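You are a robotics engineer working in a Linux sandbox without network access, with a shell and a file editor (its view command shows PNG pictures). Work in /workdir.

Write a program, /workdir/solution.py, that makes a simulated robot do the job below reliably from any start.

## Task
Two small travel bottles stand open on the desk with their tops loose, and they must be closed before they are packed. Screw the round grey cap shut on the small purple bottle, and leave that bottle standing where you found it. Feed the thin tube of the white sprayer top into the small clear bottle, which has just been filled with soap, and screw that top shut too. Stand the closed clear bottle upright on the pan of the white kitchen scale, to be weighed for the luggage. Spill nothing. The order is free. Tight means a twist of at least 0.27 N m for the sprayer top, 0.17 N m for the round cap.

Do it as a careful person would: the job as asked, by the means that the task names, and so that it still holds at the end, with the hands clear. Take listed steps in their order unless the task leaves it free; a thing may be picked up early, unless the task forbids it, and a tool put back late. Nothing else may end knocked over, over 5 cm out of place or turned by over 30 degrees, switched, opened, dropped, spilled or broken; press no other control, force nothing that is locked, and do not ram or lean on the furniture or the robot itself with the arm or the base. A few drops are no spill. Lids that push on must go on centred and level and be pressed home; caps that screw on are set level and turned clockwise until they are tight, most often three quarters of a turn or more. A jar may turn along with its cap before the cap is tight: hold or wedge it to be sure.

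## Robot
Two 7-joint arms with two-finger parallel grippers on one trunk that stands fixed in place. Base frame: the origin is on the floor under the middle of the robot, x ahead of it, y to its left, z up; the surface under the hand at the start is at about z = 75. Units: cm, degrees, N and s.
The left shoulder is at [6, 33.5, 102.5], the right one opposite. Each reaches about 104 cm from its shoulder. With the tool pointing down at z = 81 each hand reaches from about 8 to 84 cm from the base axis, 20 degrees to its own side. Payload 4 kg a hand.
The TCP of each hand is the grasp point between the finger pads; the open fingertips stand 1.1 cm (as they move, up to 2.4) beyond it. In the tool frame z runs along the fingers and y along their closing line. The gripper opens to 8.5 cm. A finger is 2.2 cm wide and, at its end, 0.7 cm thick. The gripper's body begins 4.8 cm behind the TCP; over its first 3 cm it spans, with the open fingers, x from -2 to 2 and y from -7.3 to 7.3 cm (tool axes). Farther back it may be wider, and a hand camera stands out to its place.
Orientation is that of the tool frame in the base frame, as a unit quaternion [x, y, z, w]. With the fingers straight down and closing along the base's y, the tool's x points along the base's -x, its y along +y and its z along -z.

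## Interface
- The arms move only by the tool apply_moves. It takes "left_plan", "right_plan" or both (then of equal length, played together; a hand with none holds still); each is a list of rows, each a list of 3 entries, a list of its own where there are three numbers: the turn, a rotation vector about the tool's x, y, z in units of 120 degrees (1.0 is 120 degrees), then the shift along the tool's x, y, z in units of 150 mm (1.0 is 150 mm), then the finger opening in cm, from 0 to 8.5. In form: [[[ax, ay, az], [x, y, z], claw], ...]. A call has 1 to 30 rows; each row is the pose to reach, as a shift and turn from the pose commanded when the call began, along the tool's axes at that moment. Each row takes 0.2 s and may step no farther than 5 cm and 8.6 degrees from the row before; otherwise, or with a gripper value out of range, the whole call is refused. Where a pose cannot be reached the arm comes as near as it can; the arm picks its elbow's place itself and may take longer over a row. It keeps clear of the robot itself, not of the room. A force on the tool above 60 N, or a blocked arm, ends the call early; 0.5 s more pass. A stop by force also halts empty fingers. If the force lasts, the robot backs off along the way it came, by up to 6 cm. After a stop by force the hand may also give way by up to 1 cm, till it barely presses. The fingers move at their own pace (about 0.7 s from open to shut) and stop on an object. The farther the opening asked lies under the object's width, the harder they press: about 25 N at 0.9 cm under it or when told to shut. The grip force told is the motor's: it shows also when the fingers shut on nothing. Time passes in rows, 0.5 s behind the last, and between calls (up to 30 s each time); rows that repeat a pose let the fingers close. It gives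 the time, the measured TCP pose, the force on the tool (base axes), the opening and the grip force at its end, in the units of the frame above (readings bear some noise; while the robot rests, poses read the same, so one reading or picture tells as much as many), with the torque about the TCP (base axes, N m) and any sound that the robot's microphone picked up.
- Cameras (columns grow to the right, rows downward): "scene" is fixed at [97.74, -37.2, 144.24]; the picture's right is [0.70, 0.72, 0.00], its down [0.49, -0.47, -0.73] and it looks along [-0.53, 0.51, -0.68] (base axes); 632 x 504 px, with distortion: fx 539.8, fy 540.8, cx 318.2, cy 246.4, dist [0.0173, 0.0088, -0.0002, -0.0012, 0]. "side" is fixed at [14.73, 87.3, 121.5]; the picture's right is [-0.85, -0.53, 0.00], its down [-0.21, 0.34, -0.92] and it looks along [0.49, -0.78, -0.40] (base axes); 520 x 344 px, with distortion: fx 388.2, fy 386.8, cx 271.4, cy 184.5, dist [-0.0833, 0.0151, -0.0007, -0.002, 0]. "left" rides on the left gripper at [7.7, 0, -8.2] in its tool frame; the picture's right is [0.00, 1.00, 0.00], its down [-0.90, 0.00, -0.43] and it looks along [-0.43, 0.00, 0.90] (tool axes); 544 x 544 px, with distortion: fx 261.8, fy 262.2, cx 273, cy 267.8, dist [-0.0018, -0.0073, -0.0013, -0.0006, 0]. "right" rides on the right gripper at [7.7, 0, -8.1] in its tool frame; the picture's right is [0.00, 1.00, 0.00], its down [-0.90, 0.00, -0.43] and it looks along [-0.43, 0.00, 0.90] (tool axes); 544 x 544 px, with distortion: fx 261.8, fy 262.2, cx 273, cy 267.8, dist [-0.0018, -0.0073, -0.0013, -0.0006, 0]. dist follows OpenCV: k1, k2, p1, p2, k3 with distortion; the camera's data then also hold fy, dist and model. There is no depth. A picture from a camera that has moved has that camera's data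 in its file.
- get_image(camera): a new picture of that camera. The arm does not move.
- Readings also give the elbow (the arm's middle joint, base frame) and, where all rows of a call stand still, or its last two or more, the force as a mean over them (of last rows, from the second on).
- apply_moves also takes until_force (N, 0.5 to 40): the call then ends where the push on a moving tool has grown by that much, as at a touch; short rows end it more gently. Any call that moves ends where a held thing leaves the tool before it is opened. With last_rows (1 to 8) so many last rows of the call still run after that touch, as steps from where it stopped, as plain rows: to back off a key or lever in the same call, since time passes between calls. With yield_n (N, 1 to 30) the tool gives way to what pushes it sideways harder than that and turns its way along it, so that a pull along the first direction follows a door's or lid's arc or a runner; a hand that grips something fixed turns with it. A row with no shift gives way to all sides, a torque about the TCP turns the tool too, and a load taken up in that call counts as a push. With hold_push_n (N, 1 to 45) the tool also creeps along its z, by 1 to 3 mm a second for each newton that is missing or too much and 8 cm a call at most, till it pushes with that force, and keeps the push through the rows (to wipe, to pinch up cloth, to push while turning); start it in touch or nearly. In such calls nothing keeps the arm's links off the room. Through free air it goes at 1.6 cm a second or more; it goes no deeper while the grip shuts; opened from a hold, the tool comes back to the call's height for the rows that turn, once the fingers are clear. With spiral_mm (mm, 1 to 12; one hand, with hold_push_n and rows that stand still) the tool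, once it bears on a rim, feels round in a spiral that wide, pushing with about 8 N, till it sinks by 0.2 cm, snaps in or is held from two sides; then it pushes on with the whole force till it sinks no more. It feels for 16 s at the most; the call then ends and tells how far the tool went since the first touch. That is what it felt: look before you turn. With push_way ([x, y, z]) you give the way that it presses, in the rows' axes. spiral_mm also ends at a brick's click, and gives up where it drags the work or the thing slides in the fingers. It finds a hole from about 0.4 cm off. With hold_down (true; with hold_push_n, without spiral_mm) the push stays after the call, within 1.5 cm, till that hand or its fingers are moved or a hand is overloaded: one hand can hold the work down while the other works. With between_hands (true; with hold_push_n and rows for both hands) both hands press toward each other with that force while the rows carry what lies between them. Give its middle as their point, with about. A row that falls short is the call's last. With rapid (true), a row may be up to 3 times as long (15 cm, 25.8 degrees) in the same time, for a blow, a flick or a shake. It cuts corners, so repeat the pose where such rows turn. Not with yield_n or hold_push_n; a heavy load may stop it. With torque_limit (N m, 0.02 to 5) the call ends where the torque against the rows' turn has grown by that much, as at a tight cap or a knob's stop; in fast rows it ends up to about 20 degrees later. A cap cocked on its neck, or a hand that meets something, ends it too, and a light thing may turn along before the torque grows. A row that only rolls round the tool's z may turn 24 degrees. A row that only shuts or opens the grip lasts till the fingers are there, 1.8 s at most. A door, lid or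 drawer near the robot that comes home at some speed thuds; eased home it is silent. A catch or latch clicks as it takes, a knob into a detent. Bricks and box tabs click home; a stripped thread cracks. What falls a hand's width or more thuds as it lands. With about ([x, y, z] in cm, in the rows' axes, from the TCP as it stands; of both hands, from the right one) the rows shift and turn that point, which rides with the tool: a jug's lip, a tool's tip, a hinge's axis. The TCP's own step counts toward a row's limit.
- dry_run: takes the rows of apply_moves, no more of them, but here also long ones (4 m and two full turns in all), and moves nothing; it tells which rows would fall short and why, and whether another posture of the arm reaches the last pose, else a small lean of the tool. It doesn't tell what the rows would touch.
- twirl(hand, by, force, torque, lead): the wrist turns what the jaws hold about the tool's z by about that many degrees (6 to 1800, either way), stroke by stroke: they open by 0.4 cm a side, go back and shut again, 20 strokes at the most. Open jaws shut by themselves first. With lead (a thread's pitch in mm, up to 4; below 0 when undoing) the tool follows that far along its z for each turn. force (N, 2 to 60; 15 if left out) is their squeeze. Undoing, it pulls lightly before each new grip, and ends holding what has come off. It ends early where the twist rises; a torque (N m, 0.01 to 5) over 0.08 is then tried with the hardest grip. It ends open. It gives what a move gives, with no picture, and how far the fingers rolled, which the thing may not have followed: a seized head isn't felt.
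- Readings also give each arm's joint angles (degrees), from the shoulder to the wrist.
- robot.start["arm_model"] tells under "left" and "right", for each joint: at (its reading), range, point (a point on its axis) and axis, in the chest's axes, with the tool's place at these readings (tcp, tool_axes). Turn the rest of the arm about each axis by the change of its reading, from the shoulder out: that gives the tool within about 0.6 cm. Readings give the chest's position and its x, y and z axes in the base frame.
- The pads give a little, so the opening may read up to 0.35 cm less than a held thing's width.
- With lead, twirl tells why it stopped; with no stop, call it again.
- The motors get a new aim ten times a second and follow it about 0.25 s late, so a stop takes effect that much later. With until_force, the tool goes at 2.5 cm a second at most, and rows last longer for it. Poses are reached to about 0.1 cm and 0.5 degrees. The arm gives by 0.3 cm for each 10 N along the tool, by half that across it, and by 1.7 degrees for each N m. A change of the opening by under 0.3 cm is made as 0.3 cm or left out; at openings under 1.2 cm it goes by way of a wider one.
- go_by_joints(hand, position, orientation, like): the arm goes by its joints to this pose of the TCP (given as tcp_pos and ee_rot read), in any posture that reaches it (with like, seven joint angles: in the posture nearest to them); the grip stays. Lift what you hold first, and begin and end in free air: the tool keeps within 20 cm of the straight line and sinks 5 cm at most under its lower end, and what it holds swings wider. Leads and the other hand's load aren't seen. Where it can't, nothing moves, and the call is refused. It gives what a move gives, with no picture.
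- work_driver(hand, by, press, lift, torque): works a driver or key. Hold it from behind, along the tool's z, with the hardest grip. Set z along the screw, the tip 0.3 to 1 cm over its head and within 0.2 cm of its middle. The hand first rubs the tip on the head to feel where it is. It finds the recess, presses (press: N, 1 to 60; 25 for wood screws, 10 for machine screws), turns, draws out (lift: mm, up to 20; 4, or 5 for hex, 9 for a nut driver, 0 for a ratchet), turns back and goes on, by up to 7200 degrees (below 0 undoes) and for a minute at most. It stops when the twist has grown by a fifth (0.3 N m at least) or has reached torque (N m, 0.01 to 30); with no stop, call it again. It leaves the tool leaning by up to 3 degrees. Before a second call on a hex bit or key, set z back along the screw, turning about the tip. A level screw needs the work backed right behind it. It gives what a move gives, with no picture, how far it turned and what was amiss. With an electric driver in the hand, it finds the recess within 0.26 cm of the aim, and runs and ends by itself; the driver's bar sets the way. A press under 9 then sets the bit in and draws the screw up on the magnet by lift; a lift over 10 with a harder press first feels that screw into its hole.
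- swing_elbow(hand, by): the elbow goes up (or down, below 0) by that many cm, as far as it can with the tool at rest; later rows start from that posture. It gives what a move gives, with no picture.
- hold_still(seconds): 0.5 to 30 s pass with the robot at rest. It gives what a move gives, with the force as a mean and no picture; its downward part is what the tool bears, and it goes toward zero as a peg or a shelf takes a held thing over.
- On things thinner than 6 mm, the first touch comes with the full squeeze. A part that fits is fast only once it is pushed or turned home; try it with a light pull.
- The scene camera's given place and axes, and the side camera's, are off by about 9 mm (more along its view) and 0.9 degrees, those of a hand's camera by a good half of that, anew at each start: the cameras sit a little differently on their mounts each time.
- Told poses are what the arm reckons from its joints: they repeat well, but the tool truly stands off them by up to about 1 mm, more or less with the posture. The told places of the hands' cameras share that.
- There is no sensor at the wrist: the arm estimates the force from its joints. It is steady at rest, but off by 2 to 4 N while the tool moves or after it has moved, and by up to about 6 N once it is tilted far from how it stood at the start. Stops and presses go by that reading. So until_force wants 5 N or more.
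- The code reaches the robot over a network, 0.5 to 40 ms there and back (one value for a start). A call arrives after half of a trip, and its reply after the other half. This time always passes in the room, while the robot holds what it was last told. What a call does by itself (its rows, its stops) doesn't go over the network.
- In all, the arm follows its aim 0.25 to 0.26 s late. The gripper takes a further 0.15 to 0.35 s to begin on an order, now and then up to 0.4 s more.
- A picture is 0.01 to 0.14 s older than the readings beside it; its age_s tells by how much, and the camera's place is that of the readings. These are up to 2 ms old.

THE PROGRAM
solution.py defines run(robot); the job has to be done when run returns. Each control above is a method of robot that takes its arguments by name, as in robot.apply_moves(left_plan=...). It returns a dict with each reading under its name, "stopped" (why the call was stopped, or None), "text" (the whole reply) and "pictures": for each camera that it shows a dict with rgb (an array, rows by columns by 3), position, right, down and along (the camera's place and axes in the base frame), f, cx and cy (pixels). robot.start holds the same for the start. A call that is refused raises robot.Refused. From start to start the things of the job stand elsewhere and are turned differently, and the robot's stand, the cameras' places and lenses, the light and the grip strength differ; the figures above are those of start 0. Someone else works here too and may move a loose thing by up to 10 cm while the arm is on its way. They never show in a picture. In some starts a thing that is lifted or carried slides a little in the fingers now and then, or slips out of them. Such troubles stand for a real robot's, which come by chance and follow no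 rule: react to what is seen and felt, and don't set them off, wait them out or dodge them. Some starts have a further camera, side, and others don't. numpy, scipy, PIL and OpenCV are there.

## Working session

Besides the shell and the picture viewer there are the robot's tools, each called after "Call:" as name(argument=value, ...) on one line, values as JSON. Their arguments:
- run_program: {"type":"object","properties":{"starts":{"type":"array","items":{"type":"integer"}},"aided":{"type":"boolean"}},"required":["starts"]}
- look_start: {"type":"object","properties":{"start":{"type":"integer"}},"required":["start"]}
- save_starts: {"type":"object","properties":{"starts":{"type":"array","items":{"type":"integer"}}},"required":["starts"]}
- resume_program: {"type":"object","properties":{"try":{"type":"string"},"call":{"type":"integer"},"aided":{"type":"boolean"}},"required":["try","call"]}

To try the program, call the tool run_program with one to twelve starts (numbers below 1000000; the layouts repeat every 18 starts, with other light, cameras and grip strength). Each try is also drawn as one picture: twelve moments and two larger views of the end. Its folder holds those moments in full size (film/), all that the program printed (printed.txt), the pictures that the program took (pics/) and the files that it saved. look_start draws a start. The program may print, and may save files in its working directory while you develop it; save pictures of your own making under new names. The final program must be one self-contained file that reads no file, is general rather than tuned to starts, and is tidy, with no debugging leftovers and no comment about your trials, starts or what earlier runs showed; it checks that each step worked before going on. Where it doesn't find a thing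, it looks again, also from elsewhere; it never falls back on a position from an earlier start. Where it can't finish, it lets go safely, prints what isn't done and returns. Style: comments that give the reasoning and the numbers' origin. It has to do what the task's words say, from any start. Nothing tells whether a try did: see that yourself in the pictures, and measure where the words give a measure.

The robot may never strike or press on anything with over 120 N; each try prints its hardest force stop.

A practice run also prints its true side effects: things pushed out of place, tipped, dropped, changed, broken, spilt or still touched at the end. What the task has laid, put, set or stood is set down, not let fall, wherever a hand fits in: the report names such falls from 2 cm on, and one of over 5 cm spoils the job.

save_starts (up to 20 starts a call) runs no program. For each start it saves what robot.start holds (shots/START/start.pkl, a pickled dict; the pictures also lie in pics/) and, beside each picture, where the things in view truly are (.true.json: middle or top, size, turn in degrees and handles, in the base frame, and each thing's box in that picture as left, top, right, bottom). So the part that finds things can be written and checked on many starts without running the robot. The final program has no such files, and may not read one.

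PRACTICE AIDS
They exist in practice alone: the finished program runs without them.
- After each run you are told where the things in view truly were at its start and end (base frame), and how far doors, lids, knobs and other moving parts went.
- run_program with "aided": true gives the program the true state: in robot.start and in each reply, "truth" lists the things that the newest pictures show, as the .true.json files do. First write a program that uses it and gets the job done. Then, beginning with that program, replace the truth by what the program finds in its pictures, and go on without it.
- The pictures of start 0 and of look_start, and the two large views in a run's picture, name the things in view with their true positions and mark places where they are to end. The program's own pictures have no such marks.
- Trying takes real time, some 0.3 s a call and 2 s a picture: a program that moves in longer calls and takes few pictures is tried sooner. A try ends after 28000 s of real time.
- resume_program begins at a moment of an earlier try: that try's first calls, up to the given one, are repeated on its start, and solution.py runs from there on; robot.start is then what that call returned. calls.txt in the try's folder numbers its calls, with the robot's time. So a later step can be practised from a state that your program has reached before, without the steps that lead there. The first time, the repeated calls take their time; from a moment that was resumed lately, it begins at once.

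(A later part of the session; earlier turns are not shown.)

View /tmp/m_scene0.png

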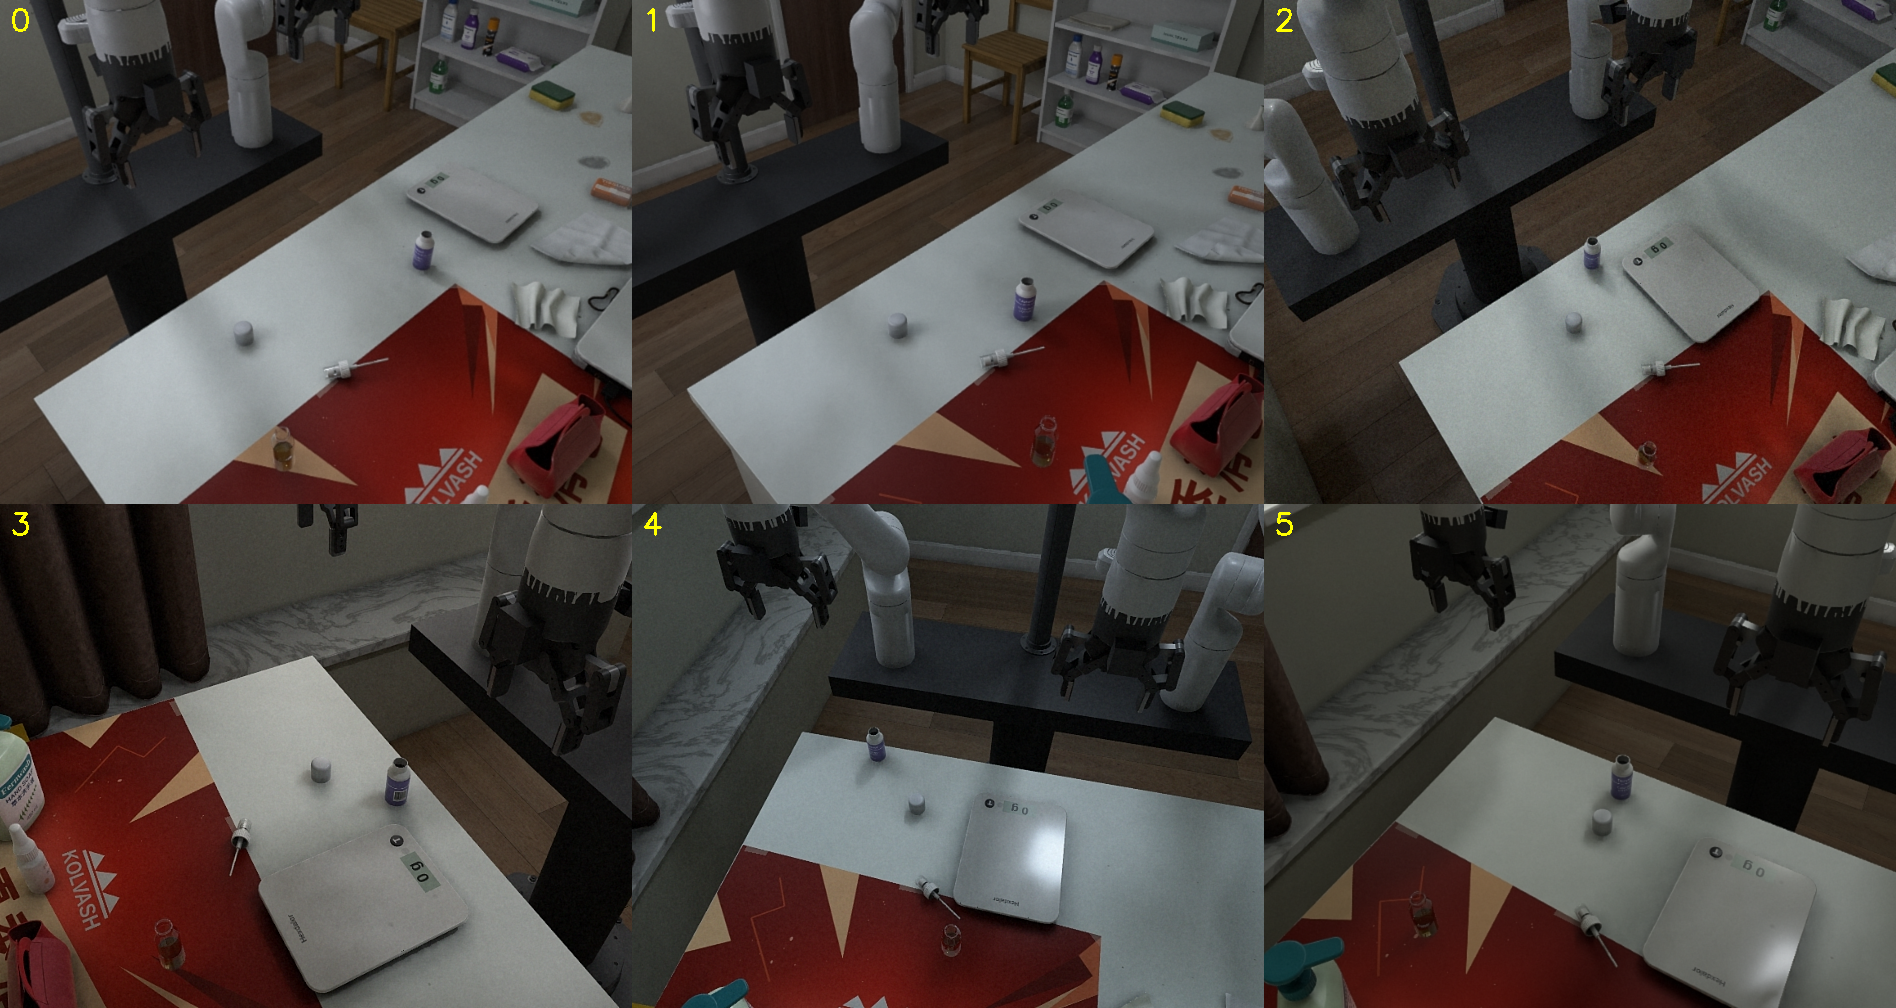

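View /tmp/m_scene1.png

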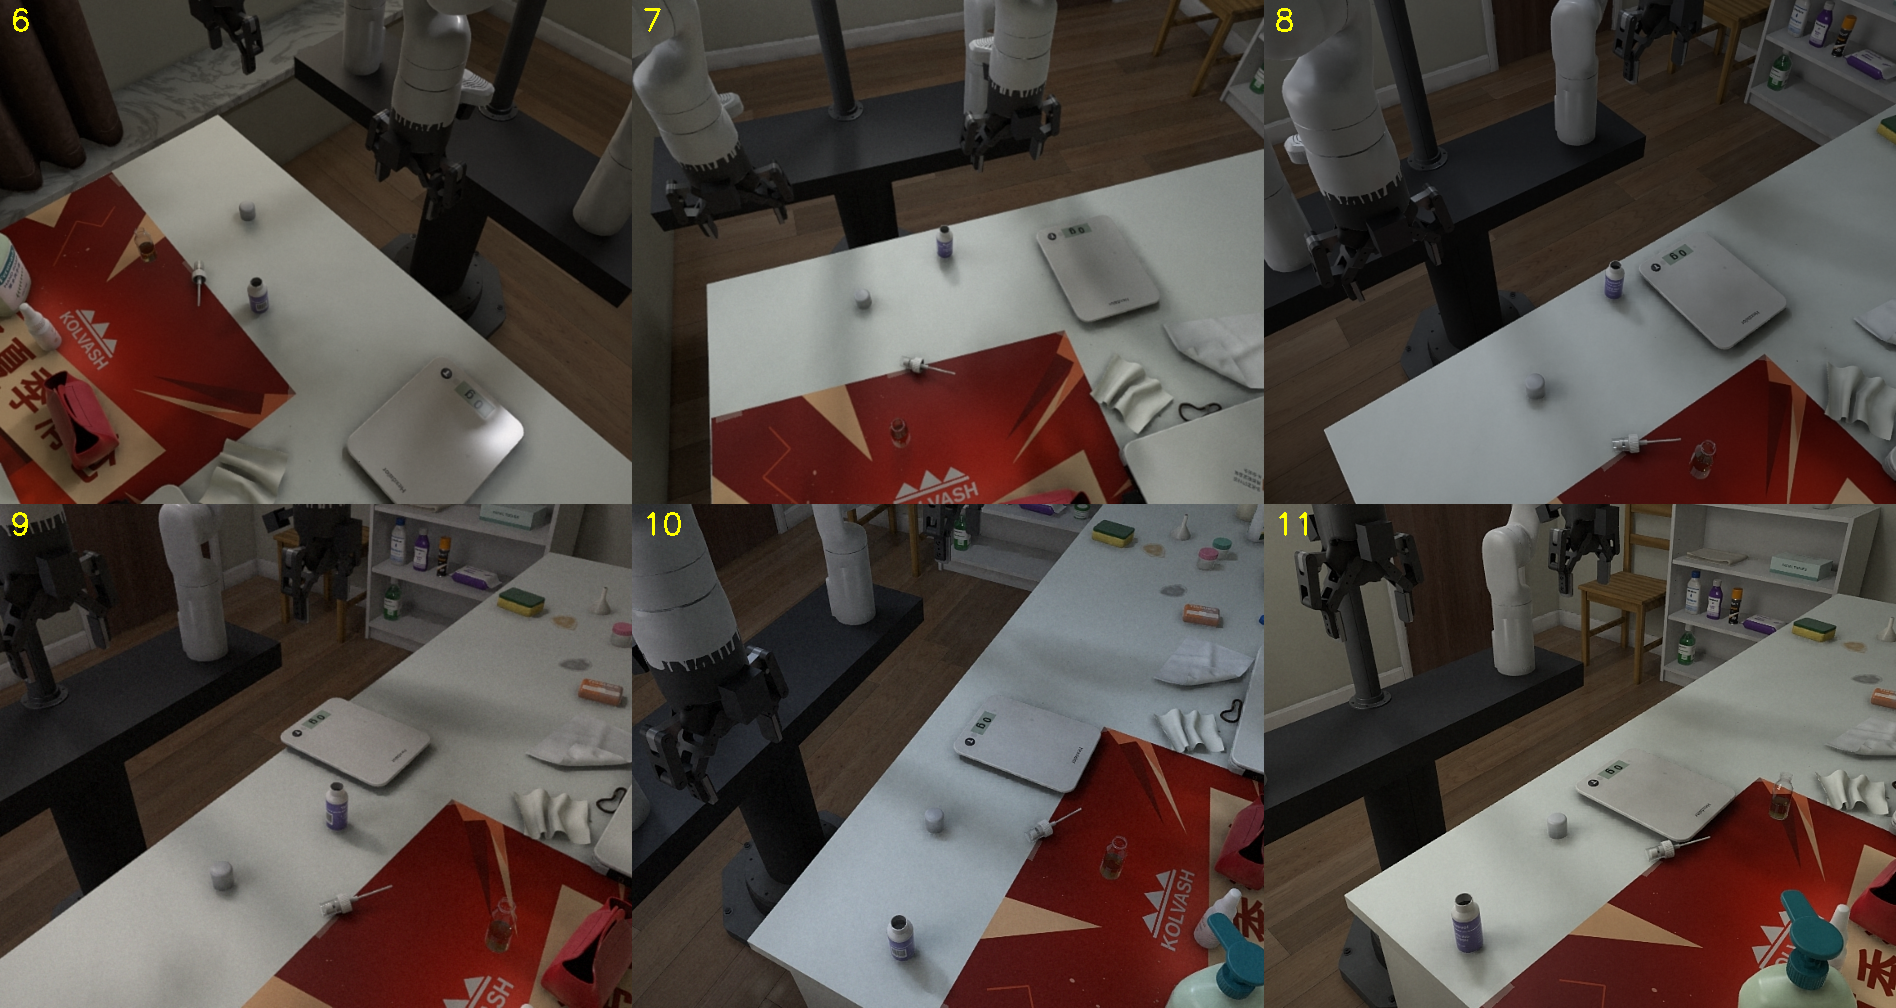

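View /tmp/m_scene2.png

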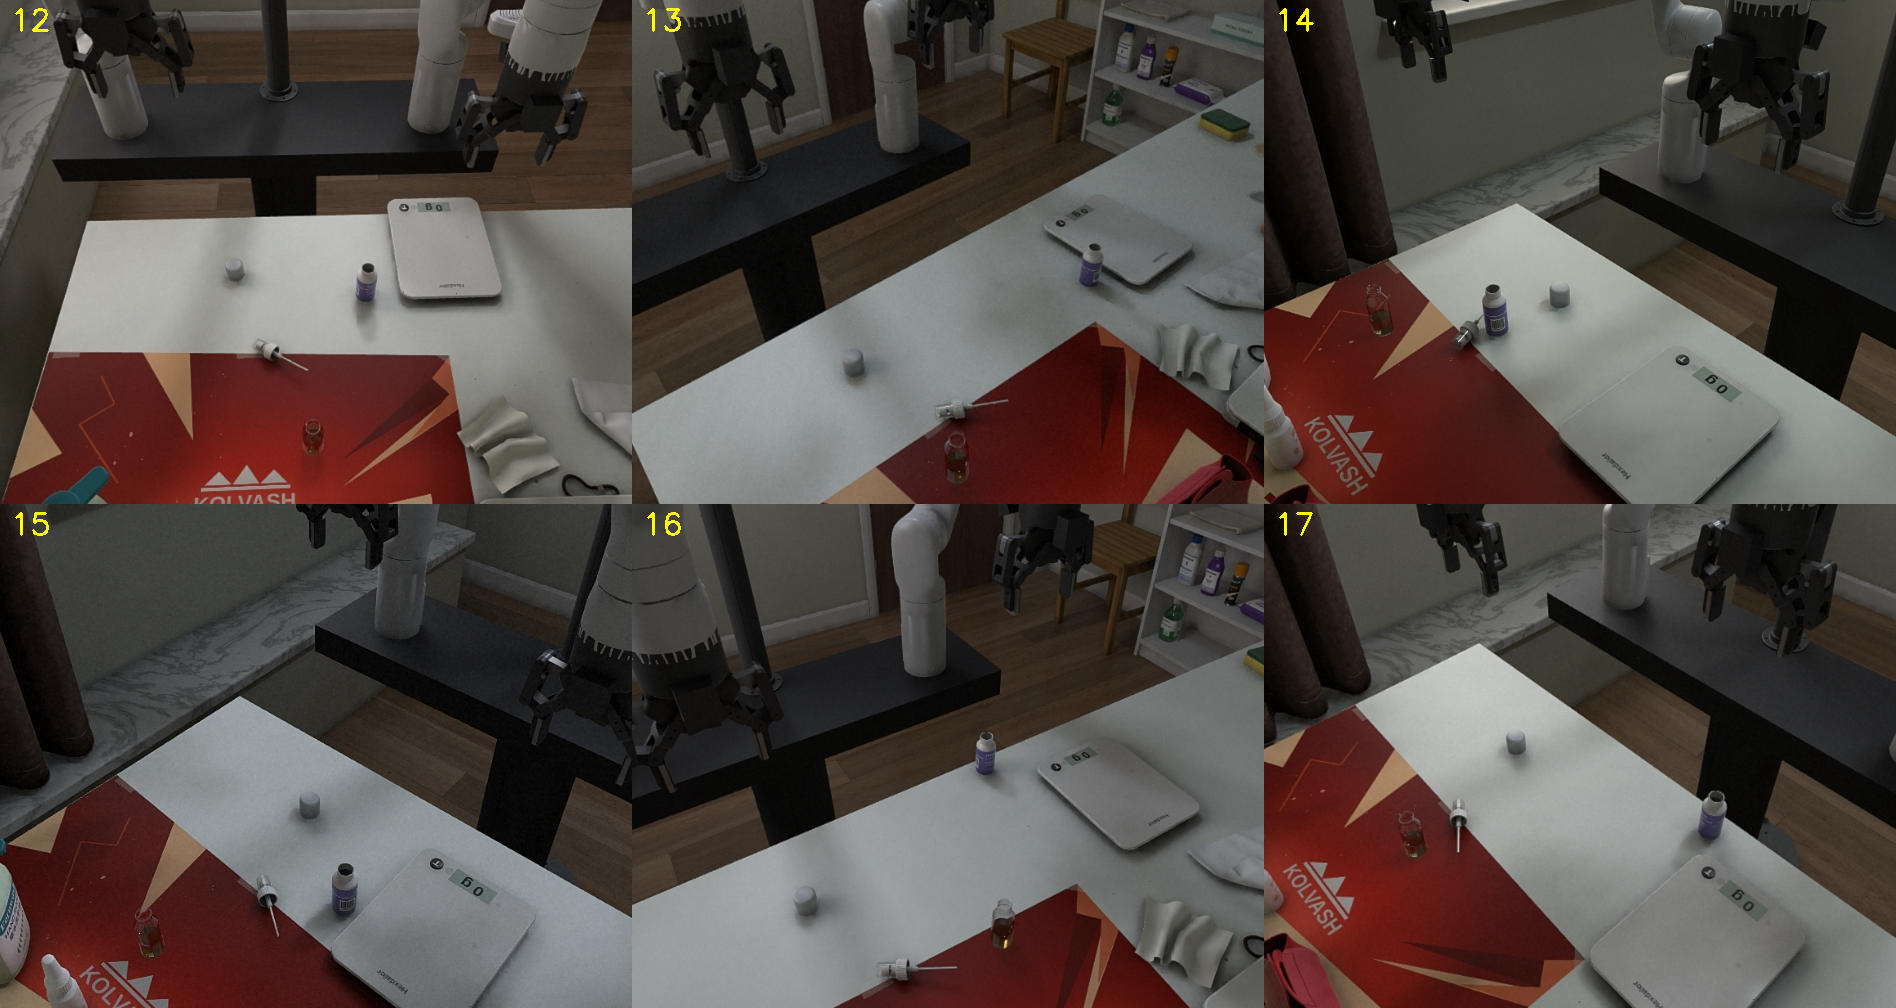

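View /tmp/m_right0.png

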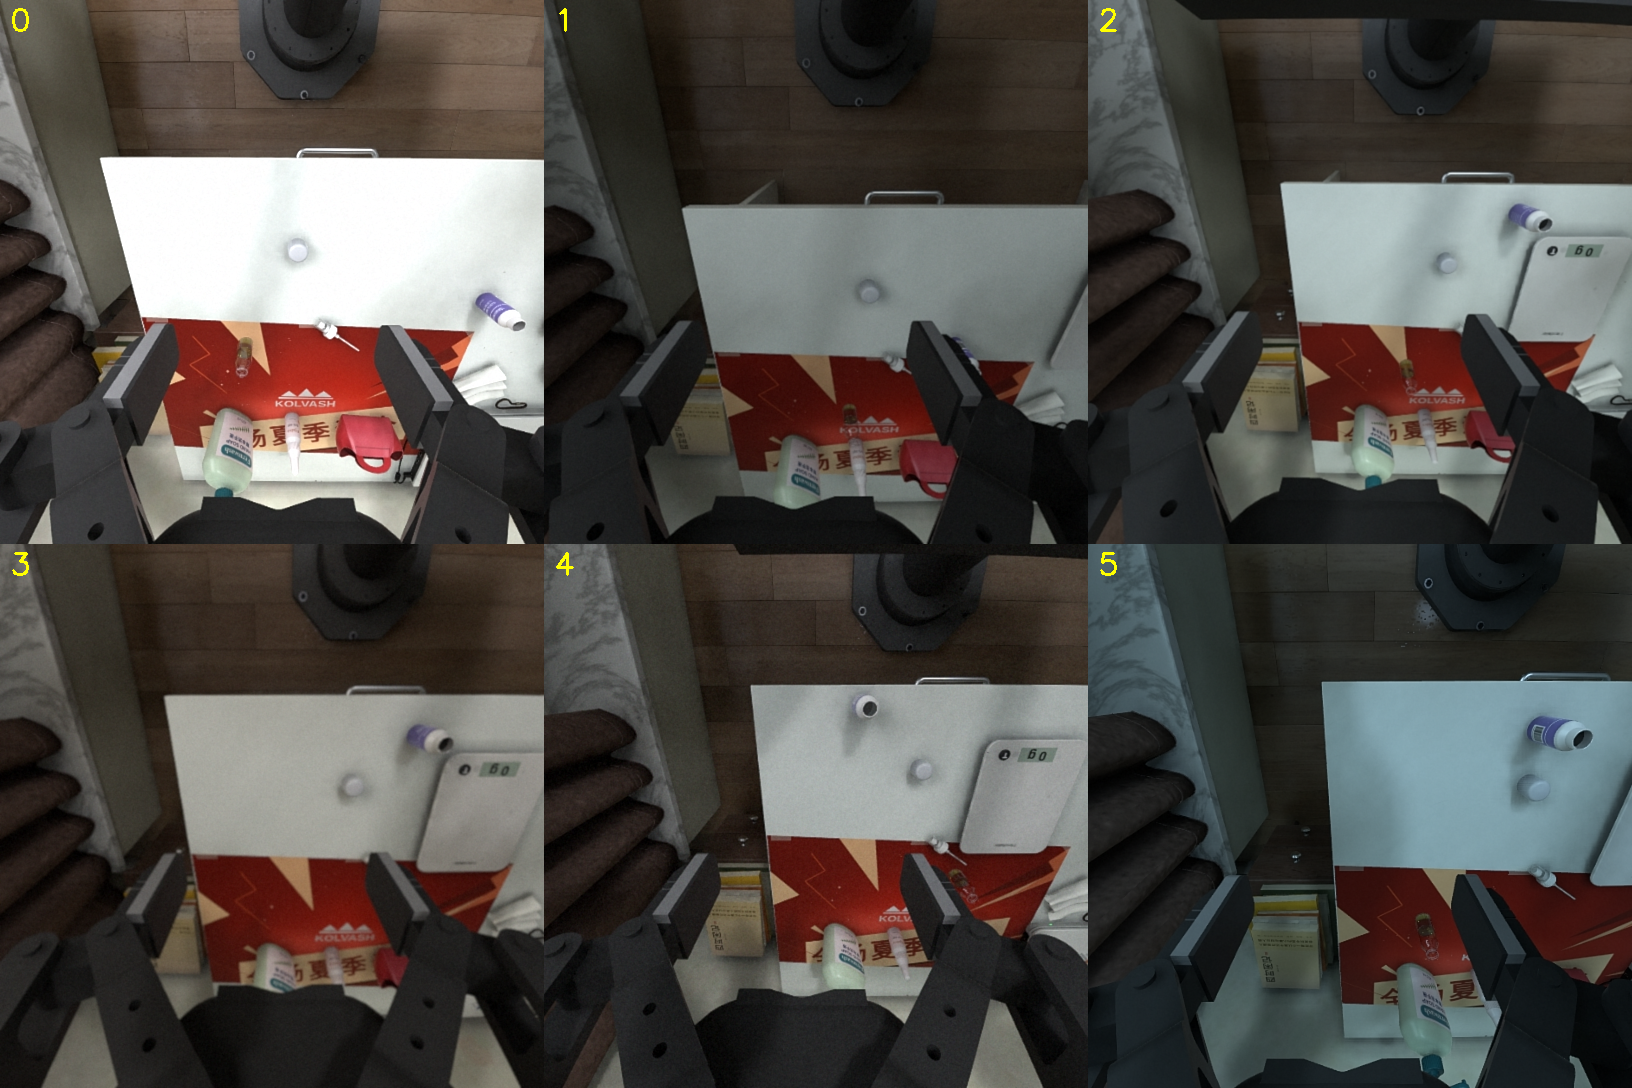

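View /tmp/m_left2.png

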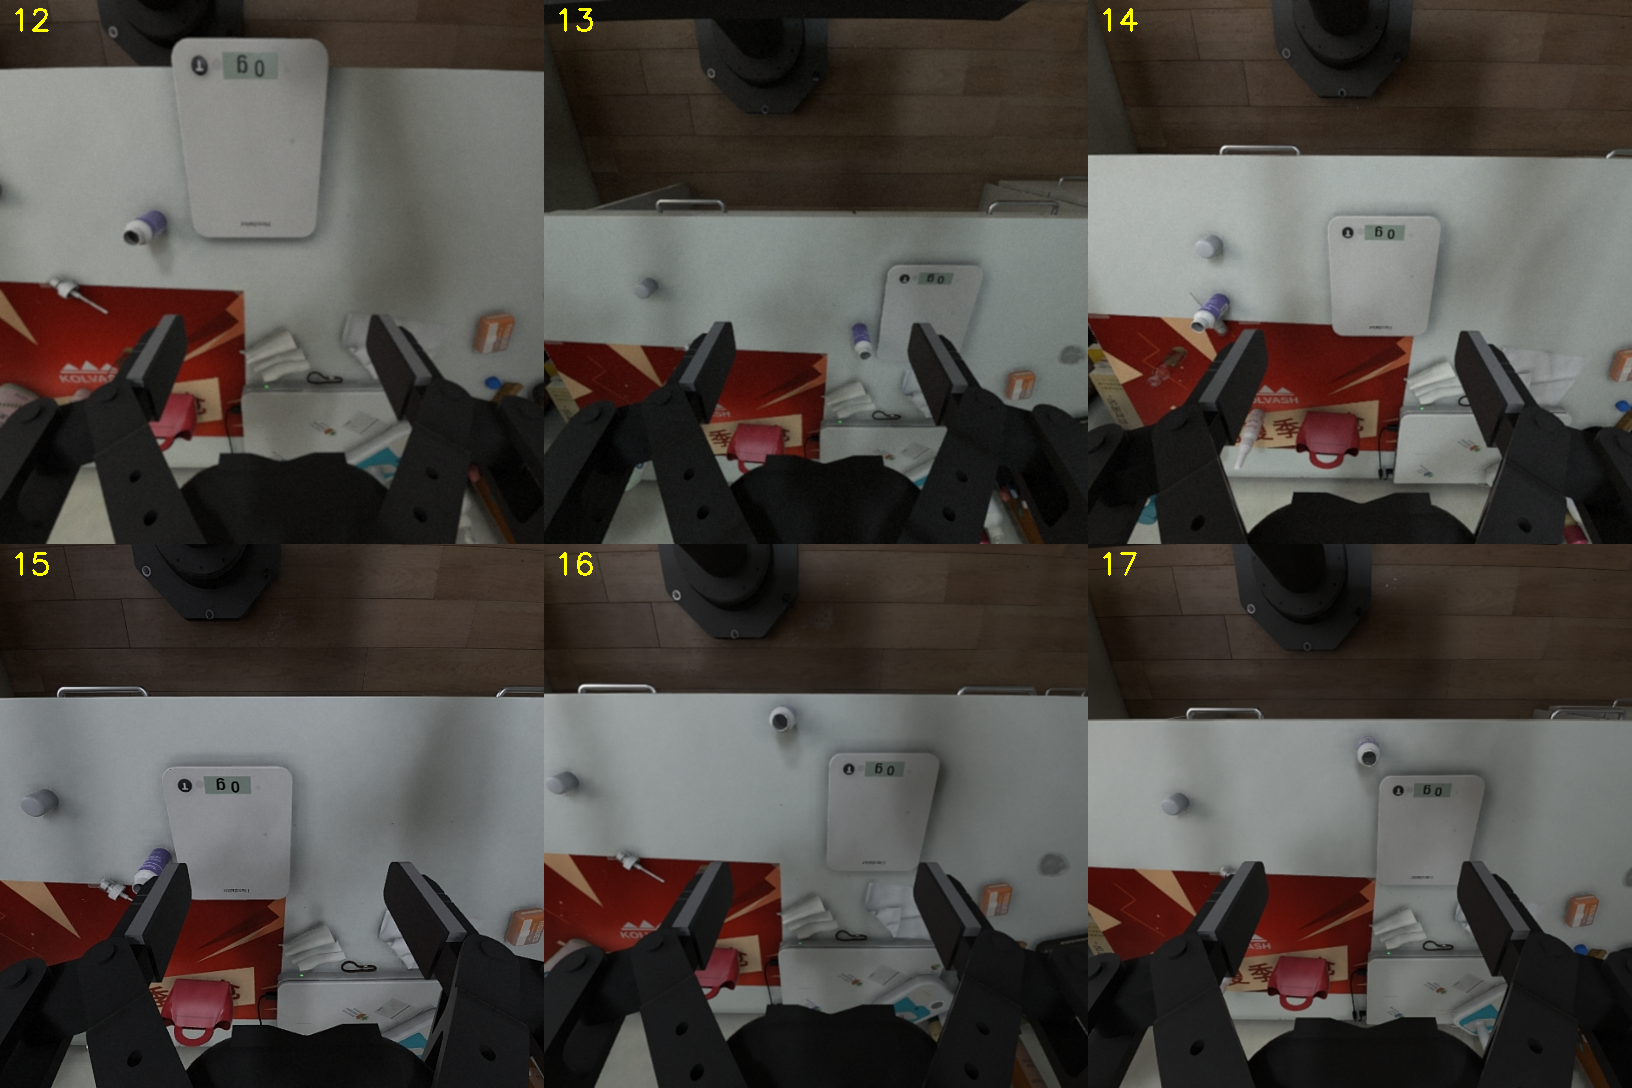

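```bash
mkdir -p /workdir/dev && cd /workdir && cat > dev/base.py <<'E'
import numpy as np, cv2, pickle, time
from scipy.spatial.transform import Rotation as Rot

def unit(v):
    v=np.asarray(v,float); return v/np.linalg.norm(v)
def tool_axes(az,pitch,flip=False):
    """z points along azimuth az, pitch deg below level; camera (tool x) on the upper side unless flip"""
    a,p=np.radians([az,pitch])
    h=np.array([np.cos(a),np.sin(a),0]); u=np.array([0,0,1.])
    z=np.cos(p)*h-np.sin(p)*u; x=np.sin(p)*h+np.cos(p)*u
    if flip: x=-x
    return np.column_stack([x,np.cross(z,x),z])
class Bot:
    def __init__(s,robot):
        s.r=robot; s.last=robot.start; s.claw={h:min(8.5,robot.start[h+'_opening']) for h in('left','right')}; s.n=0
    def pose(s,h):
        return np.array(s.last[h+'_tcp_pos']),Rot.from_quat(s.last[h+'_ee_rot']).as_matrix()
    def rows(s,h,p,R,claw=None,step=4.5,turn=8.0,n=None):
        p0,R0=s.pose(h); d=R0.T@(np.array(p)-p0); w=Rot.from_matrix(R0.T@R).as_rotvec(degrees=True)
        n=n or max(1,int(np.ceil(max(np.linalg.norm(d)/step,np.linalg.norm(w)/turn))))
        c=s.claw[h] if claw is None else claw
        return [[list(w*k/n/120),list(d*k/n/15),c] for k in range(1,n+1)]
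    def move(s,h,p,R=None,claw=None,step=4.5,turn=8.0,**kw):
        if R is None: R=s.pose(h)[1]
        if claw is not None: s.claw[h]=claw
        while True:
            rows=s.rows(h,p,R,claw,step,turn)
            t=time.time()
            s.last=s.r.apply_moves(**{h+'_plan':rows[:30]},**kw)
            if len(rows)<=30 or s.last['stopped']: break
        e=np.linalg.norm(s.pose(h)[0]-p)
        print('move',h,np.round(p,1),'err %.2f'%e,'stop',s.last['stopped'],'F',s.last[h+'_wrist_force'],'q',s.last[h+'_joint angles'],'t',s.last['t'])
        return s.last
    def grip(s,h,c):
        s.claw[h]=c
        s.last=s.r.apply_moves(**{h+'_plan':[[[0,0,0],[0,0,0],c]]})
        print('grip',h,c,'->',s.last[h+'_opening'],s.last[h+'_finger_force'],s.last[h+'_wrist_force'])
    def joints(s,h,p,R,like=None):
        kw={} if like is None else {'like':[float(x) for x in like]}
        s.last=s.r.go_by_joints(hand=h,position=[float(x) for x in p],orientation=[float(x) for x in Rot.from_matrix(R).as_quat()],**kw)
        print('joints',h,s.last[h+'_tcp_pos'],s.last[h+'_joint angles'],s.last['stopped'],s.last['t'])
    def pic(s,c,name=None):
        r=s.r.get_image(camera=c); p=r['pictures'][c]
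        s.n+=1; name=name or f'{s.n:02d}'
        cv2.imwrite(f'my_{name}_{c}.png',p['rgb'][:,:,::-1])
        pickle.dump(r,open(f'my_{name}_{c}.pkl','wb'))
        if 'truth' in r: s.truth={t['name']:t for t in (r['truth']['things'] if isinstance(r['truth'],dict) else r['truth'])}
        return p
E
cat > dev/e1.py <<'E'
def run(robot):
    b=Bot(robot)
    print(type(robot.start['truth']), str(robot.start['truth'])[:600])
    print([a for a in dir(robot) if not a.startswith('__')])
    # sprayer from above
    b.move('right',[66,-2,92],tool_axes(55,70))
    print(b.last.keys(), b.last['text'], b.last['pictures'].keys())
    b.move('right',[67.2,-1.0,80.5],tool_axes(55,70)); b.pic('right','spr')
    b.move('right',[62,-5,92],tool_axes(20,60))
    b.move('right',[66,-16,86],tool_axes(0,35)); b.pic('right','clear1')
    b.move('right',[69,-15.9,79],tool_axes(0,25)); b.pic('right','clear2'); b.pic('scene','clear2'); b.pic('side','clear2')
    b.move('right',[62,-15.9,90],tool_axes(0,45))
    b.move('right',[50,-7,81],tool_axes(0,45)); b.pic('right','cap')
    b.move('right',[50,-10,95],tool_axes(60,20))
    b.move('left',[58,26.1,95],tool_axes(180,90))
    b.move('left',[58,26.1,95],tool_axes(270,90))
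    b.move('left',[58,26.1,95],tool_axes(-45,60))
    b.pic('right','other')
    b.move('left',[60,27.7,79.5],tool_axes(-45,25)); b.pic('left','purple'); b.pic('right','other2'); b.pic('scene','purple'); b.pic('side','purple')
    b.move('left',[50,30,95],tool_axes(-45,25))
E
cat dev/base.py dev/e1.py > solution.py
```

```text
(no output)
```

Call:
run_program(starts=[0], aided=true)

```text
start 0: the program ran to its end; ended at 27 s after 24 calls; force stops 0; side effects: none; picture: runs/002_start0/film.png
truly, at the start (base frame, cm): cooling lotion bottle middle [61.6, 26.1, 78.7], turned -15.0 degrees; travel spray bottle middle [71.3, -15.9, 78.9], turned -140.0 degrees; kitchen scale pan top [59.8, 47.2, 76.8], turned -90.0 degrees; round cap middle [52.0, -7.0, 76.5], turned -90.0 degrees; clear sprayer hood middle [66.5, -2.1, 76.1], turned -24.0 degrees; sprayer button middle [66.5, -2.2, 76.1], slid to -0.0 (shut 0.0, open 0.4); sprayer top middle [69.1, 1.7, 76.6], turned -24.0 degrees; kitchen scale tare button middle [49.4, 41.7, 76.9], slid to -0.0 (shut 0.0, open 0.2)
truly, at the end (base frame, cm): cooling lotion bottle middle [61.6, 26.1, 78.7], turned -15.0 degrees; travel spray bottle middle [71.3, -15.9, 78.9], turned -140.0 degrees; kitchen scale pan top [59.8, 47.2, 76.8], turned -90.0 degrees; round cap middle [52.0, -7.0, 76.5], turned -90.0 degrees; kitchen scale tare button middle [49.4, 41.7, 76.9], slid to -0.0 (shut 0.0, open 0.2); clear sprayer hood middle [66.5, -2.1, 76.1], turned -24.0 degrees; sprayer button middle [66.5, -2.2, 76.1], slid to -0.0 (shut 0.0, open 0.4); kitchen scale middle [58.0, 47.2, 75.9], turned -90.0 degrees; sprayer top middle [69.1, 1.7, 76.6], turned -24.0 degrees; right desk drawer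 middle [59.0, -0.3, 64.9], slid to 0.0 (shut 0.0, open 35.0); crumpled tissue middle [82.2, 31.9, 75.7], its own corners [[75.5, 33.2, 76.0], [80.8, 25.4, 75.8], [88.8, 29.9, 75.6], [85.3, 38.6, 75.5]], 74% lying open; tissue middle [80.8, 52.9, 75.4], its own corners [[76.0, 62.9, 75.0], [72.9, 44.3, 75.4], [78.8, 51.2, 76.1], [89.7, 60.4, 75.1]], 85% lying open; hand soap pump middle [92.6, -18.6, 93.7], slid to -0.0 (shut 0.0, open 1.3); pointed cap middle [92.6, -6.5, 84.1], turned -90.0 degrees; hand soap bottle collar middle [93.4, -19.3, 83.6], turned -132.0 degrees; hair tie middle [88.5, 41.5, 75.2]
truly, parts that move: sprayer button slides from 0 (shut) to 4 (open) mm: -0 at the start, -0 to -0 on the way, -0 at the end; kitchen scale tare button slides from 0 (shut) to 2 (open) mm: -0 at the start, -0 to -0 on the way, -0 at the end; right desk drawer slides from 0 (shut) to 350 (open) mm: 0 at the start, 0 to 0 on the way, 0 at the end; hand soap pump slides from 0 (shut) to 13 (open) mm: -0 at the start, -0 to -0 on the way, -0 at the end; left desk drawer slides from 0 (shut) to 350 (open) mm: 0 at the start, 0 to 0 on the way, 0 at the end
force', 'left_joint angles', 'left_elbow', 'right_tcp_pos', 'right_ee_rot', 'right_wrist_force', 'right_wrist_torque', 'right_opening', 'right_finger_force', 'right_joint angles', 'right_elbow', "right joints allow a turn about the tool's z of", 'chest position', 'chest axes', 'truth', 'pictures']) t: 3.8
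left_tcp_pos: [41.23, 20.34, 110.96]
left_ee_rot: [0.001, 1.0, 0.0, 0.0]
left_wrist_force: [0.0, 0.1, 0.5]
left_wrist_torque: [0.05, 0.1, 0.02]
left_opening: 8.51
left_finger_force: 0.2
left_joint angles: [2.4, 9.4, -20.8, 85.2, 3.3, 86.1, 156.9]
left_elbow: [12.69, 33.3, 143.99]
right_tcp_pos: [66.04, -1.89, 92.06]
right_ee_rot: [0.873, 0.456, 0.153, -0.08]
right_wrist_force: [0.0, -1.2, 1.4]
right_wrist_torque: [0.25, -0.18, -0.02]
right_opening: 8.51
right_finger_force: 0.1
right_joint angles: [24.4, 44.0, 3.8, 67.6, -16.8, 52.7, 41.4]
right_elbow: [32.91, -21.39, 132.7]
right joints allow a turn about the tool's z of: [240.0, -170.0]
chest position: [-0.02, -0.01, 102.47]
chest axes: [[1.0, 0.0, 0.0001], [0.0, 1.0, 0.0], [-0.0001, 0.0, 1.0]] dict_keys([])
move right [67.2 -1.  80.5] err 0.08 stop None F [1.0, -0.2, -1.0] q [23.4, 53.7, 1.2, 70.9, -18.0, 39.5, 44.3] t 5.0
move right [62 -5 92] err 0.03 stop None F [-1.0, 2.3, -0.7] q [43.7, 33.1, 23.1, 96.6, -22.4, 23.4, 11.1] t 6.7
move right [ 66 -16  86] err 0.11 stop None F [-0.8, 3.9, -1.1] q [40.5, 43.4, 20.5, 119.1, -22.7, -31.5, -6.6] t 8.2
move right [ 69.  -15.9  79. ] err 0.07 stop None F [1.0, 2.4, 0.5] q [42.3, 62.5, 23.0, 116.1, -21.6, -53.0, -19.4] t 9.3
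move right [ 62.  -15.9  90. ] err 0.06 stop None F [-0.9, 1.9, -0.5] q [43.0, 32.0, 22.8, 117.9, -40.9, -11.3, 15.3] t 10.8
move right [50 -7 81] err 0.06 stop None F [0.2, 1.3, 0.2] q [59.2, 42.4, 13.4, 127.4, -54.2, -31.1, 5.2] t 12.2
move right [ 50 -10  95] err 0.05 stop None F [1.4, 5.3, 1.0] q [-32.5, 43.7, -39.0, 134.4, 60.8, -43.3, 5.5] t 15.0
move left [58.  26.1 95. ] err 0.05 stop None F [-0.4, -2.1, -0.3] q [-2.3, 34.8, -16.8, 77.7, 10.2, 69.0, 164.8] t 17.5
move left [58.  26.1 95. ] err 0.05 stop None F [-2.4, -1.4, 1.8] q [10.3, 33.5, 4.9, 78.1, -3.0, 68.7, 84.8] t 20.6
move left [58.  26.1 95. ] err 0.16 stop None F [-1.7, -1.5, 0.6] q [-5.0, 23.2, 1.2, 105.2, -39.8, 38.4, 80.1] t 23.3
move left [60.  27.7 79.5] err 0.09 stop None F [-2.8, 1.7, 0.2] q [-66.7, 94.3, -71.0, 117.9, -39.7, -13.4, 139.7] t 25.8
move left [50 30 95] err 0.15 stop None F [-0.1, 0.5, 2.2] q [-82.2, 65.3, -79.0, 133.2, -52.4, -1.4, 130.2] t 27.4
```

```bash
cd /workdir; ls -R runs | head -70; head -c 1800 runs/002_start0/printed.txt; cat > dev/mont.py <<'E'
import sys,cv2,numpy as np
def mont(ims,out,cols=3,size=None):
    ims=[cv2.imread(i) if isinstance(i,str) else i for i in ims]
    H=max(i.shape[0] for i in ims); W=max(i.shape[1] for i in ims)
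    rows=(len(ims)+cols-1)//cols
    M=np.zeros((H*rows,W*cols,3),np.uint8)
    for k,i in enumerate(ims):
        r,c=divmod(k,cols); M[r*H:r*H+i.shape[0],c*W:c*W+i.shape[1]]=i
    if size: M=cv2.resize(M,None,fx=size,fy=size,interpolation=cv2.INTER_CUBIC if size>1 else cv2.INTER_AREA)
    cv2.imwrite(out,M)
if __name__=='__main__':
    mont(sys.argv[3:],sys.argv[1],int(sys.argv[2]))
E
cd runs/002_start0; python3 ../../dev/mont.py /tmp/a.png 3 my_spr_right.png my_clear1_right.png my_clear2_right.png my_cap_right.png my_purple_left.png my_other2_right.png
```

```text
runs:
002_start0

runs/002_start0:
calls.txt
film
film.png
my_cap_right.pkl
my_cap_right.png
my_clear1_right.pkl
my_clear1_right.png
my_clear2_right.pkl
my_clear2_right.png
my_clear2_scene.pkl
my_clear2_scene.png
my_clear2_side.pkl
my_clear2_side.png
my_other2_right.pkl
my_other2_right.png
my_other_right.pkl
my_other_right.png
my_purple_left.pkl
my_purple_left.png
my_purple_scene.pkl
my_purple_scene.png
my_purple_side.pkl
my_purple_side.png
my_spr_right.pkl
my_spr_right.png
pics
printed.txt
solution.py

runs/002_start0/film:
00_0s.png
01_5s.png
02_5s.png
03_9s.png
04_15s.png
05_15s.png
06_21s.png
07_21s.png
08_26s.png
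09_26s.png
10_26s.png
11_27s.png

runs/002_start0/pics:
000_left.json
000_left.png
000_right.json
000_right.png
000_scene.json
000_scene.png
000_side.json
000_side.png
004_right.json
004_right.png
007_right.json
007_right.png
009_right.json
009_right.png
010_scene.json
010_scene.png
011_side.json
011_side.png
014_right.json
014_right.png
021_right.json
021_right.png
<class 'list'> [{'name': 'cooling lotion bottle', 'centre': [61.6, 26.1, 78.7], 'size': [3.2, 3.2, 7.5], 'yaw': -15.0, 'tilt': 0, 'foot_top_z': [75.0, 82.5]}, {'name': 'travel spray bottle', 'centre': [71.3, -15.9, 78.9], 'size': [2.9, 2.9, 7.8], 'yaw': -140.0, 'tilt': 0, 'foot_top_z': [75.0, 82.8]}, {'name': 'kitchen scale pan', 'top': [59.8, 47.2, 76.8], 'size': [14.6, 14.0], 'yaw': -90.0}, {'name': 'round cap', 'centre': [52.0, -7.0, 76.5], 'size': [3.1, 3.0, 3.1], 'yaw': -90.0, 'tilt': 0, 'foot_top_z': [75.0, 78.1]}, {'name': 'clear sprayer hood', 'centre': [66.5, -2.1, 76.1], 'size': [2.0, 1.9, 2.4], 'y
['Refused', '_answer', '_n', 'start']
move right [66 -2 92] err 0.13 stop None F [0.0, -1.2, 1.4] q [24.4, 44.0, 3.8, 67.6, -16.8, 52.7, 41.4] t 3.8
dict_keys(['stopped', 'text', 't', 'left_tcp_pos', 'left_ee_rot', 'left_wrist_force', 'left_wrist_torque', 'left_opening', 'left_finger_force', 'left_joint angles', 'left_elbow', 'right_tcp_pos', 'right_ee_rot', 'right_wrist_force', 'right_wrist_torque', 'right_opening', 'right_finger_force', 'right_joint angles', 'right_elbow', "right joints allow a turn about the tool's z of", 'chest position', 'chest axes', 'truth', 'pictures']) t: 3.8
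left_tcp_pos: [41.23, 20.34, 110.96]
left_ee_rot: [0.001, 1.0, 0.0, 0.0]
left_wrist_force: [0.0, 0.1, 0.5]
left_wrist_torque: [0.05, 0.1, 0.02]
left_opening: 8.51
left_finger_force: 0.2
left_joint angles: [2.4, 9.4, -20.8, 85.2, 3.3, 86.1, 156.9]
left_elbow: [12.69, 33.3, 143.99]
right_tcp_pos: [66.04, -1.89, 92.06]
right_ee_rot: [0.873, 0.456, 0.153, -0.08]
right_wrist_force: [0.0, -1.2, 1.4]
right_wrist_torque: [0.25, -0.18, -0.02]
right_opening: 8.51
right_finger_force: 0.1
right_joint angles: [24.4, 44.0, 3.8, 67.6, -16.8, 52.7, 41.4]
right_elbow: [32.91, -21.39, 132.7]
right joint
```

View /tmp/a.png

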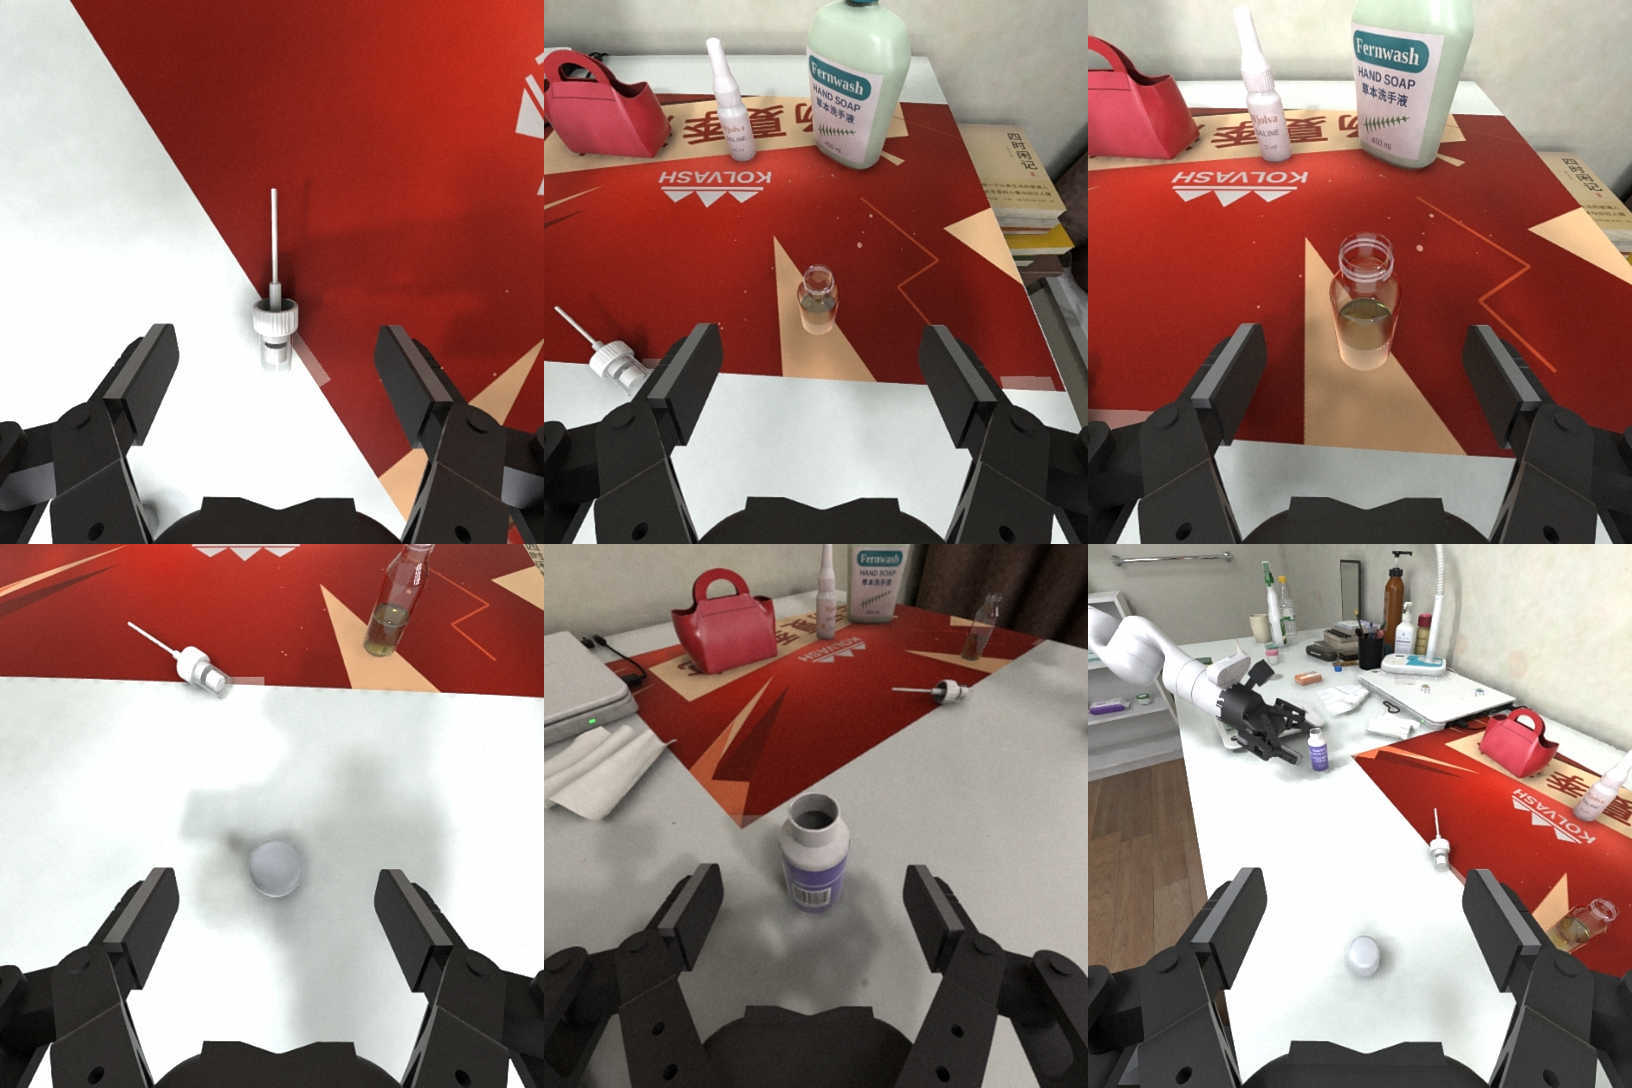

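```bash
cd /workdir/runs/002_start0; python3 -c "
import cv2,sys
sys.path.insert(0,'../../dev')
from mont import mont
def cr(f,x,y,w,h,s): return cv2.resize(cv2.imread(f)[y:y+h,x:x+w],None,fx=s,fy=s,interpolation=cv2.INTER_CUBIC)
mont([cr('my_spr_right.png',200,180,150,200,3),cr('my_clear2_right.png',200,200,150,200,3),cr('my_purple_left.png',200,200,150,200,3),cr('my_other2_right.png',40,60,225,200,2),cr('my_purple_scene.png',300,60,225,250,2),cr('my_clear2_side.png',260,40,225,200,2)],'/tmp/a.png',3)
"; cat calls.txt | head -8
```

```text
1 3.8 s apply_moves
2 5.0 s apply_moves
3 5.0 s get_image
4 6.7 s apply_moves
5 8.2 s apply_moves
6 8.3 s get_image
7 9.3 s apply_moves
8 9.4 s get_image
```

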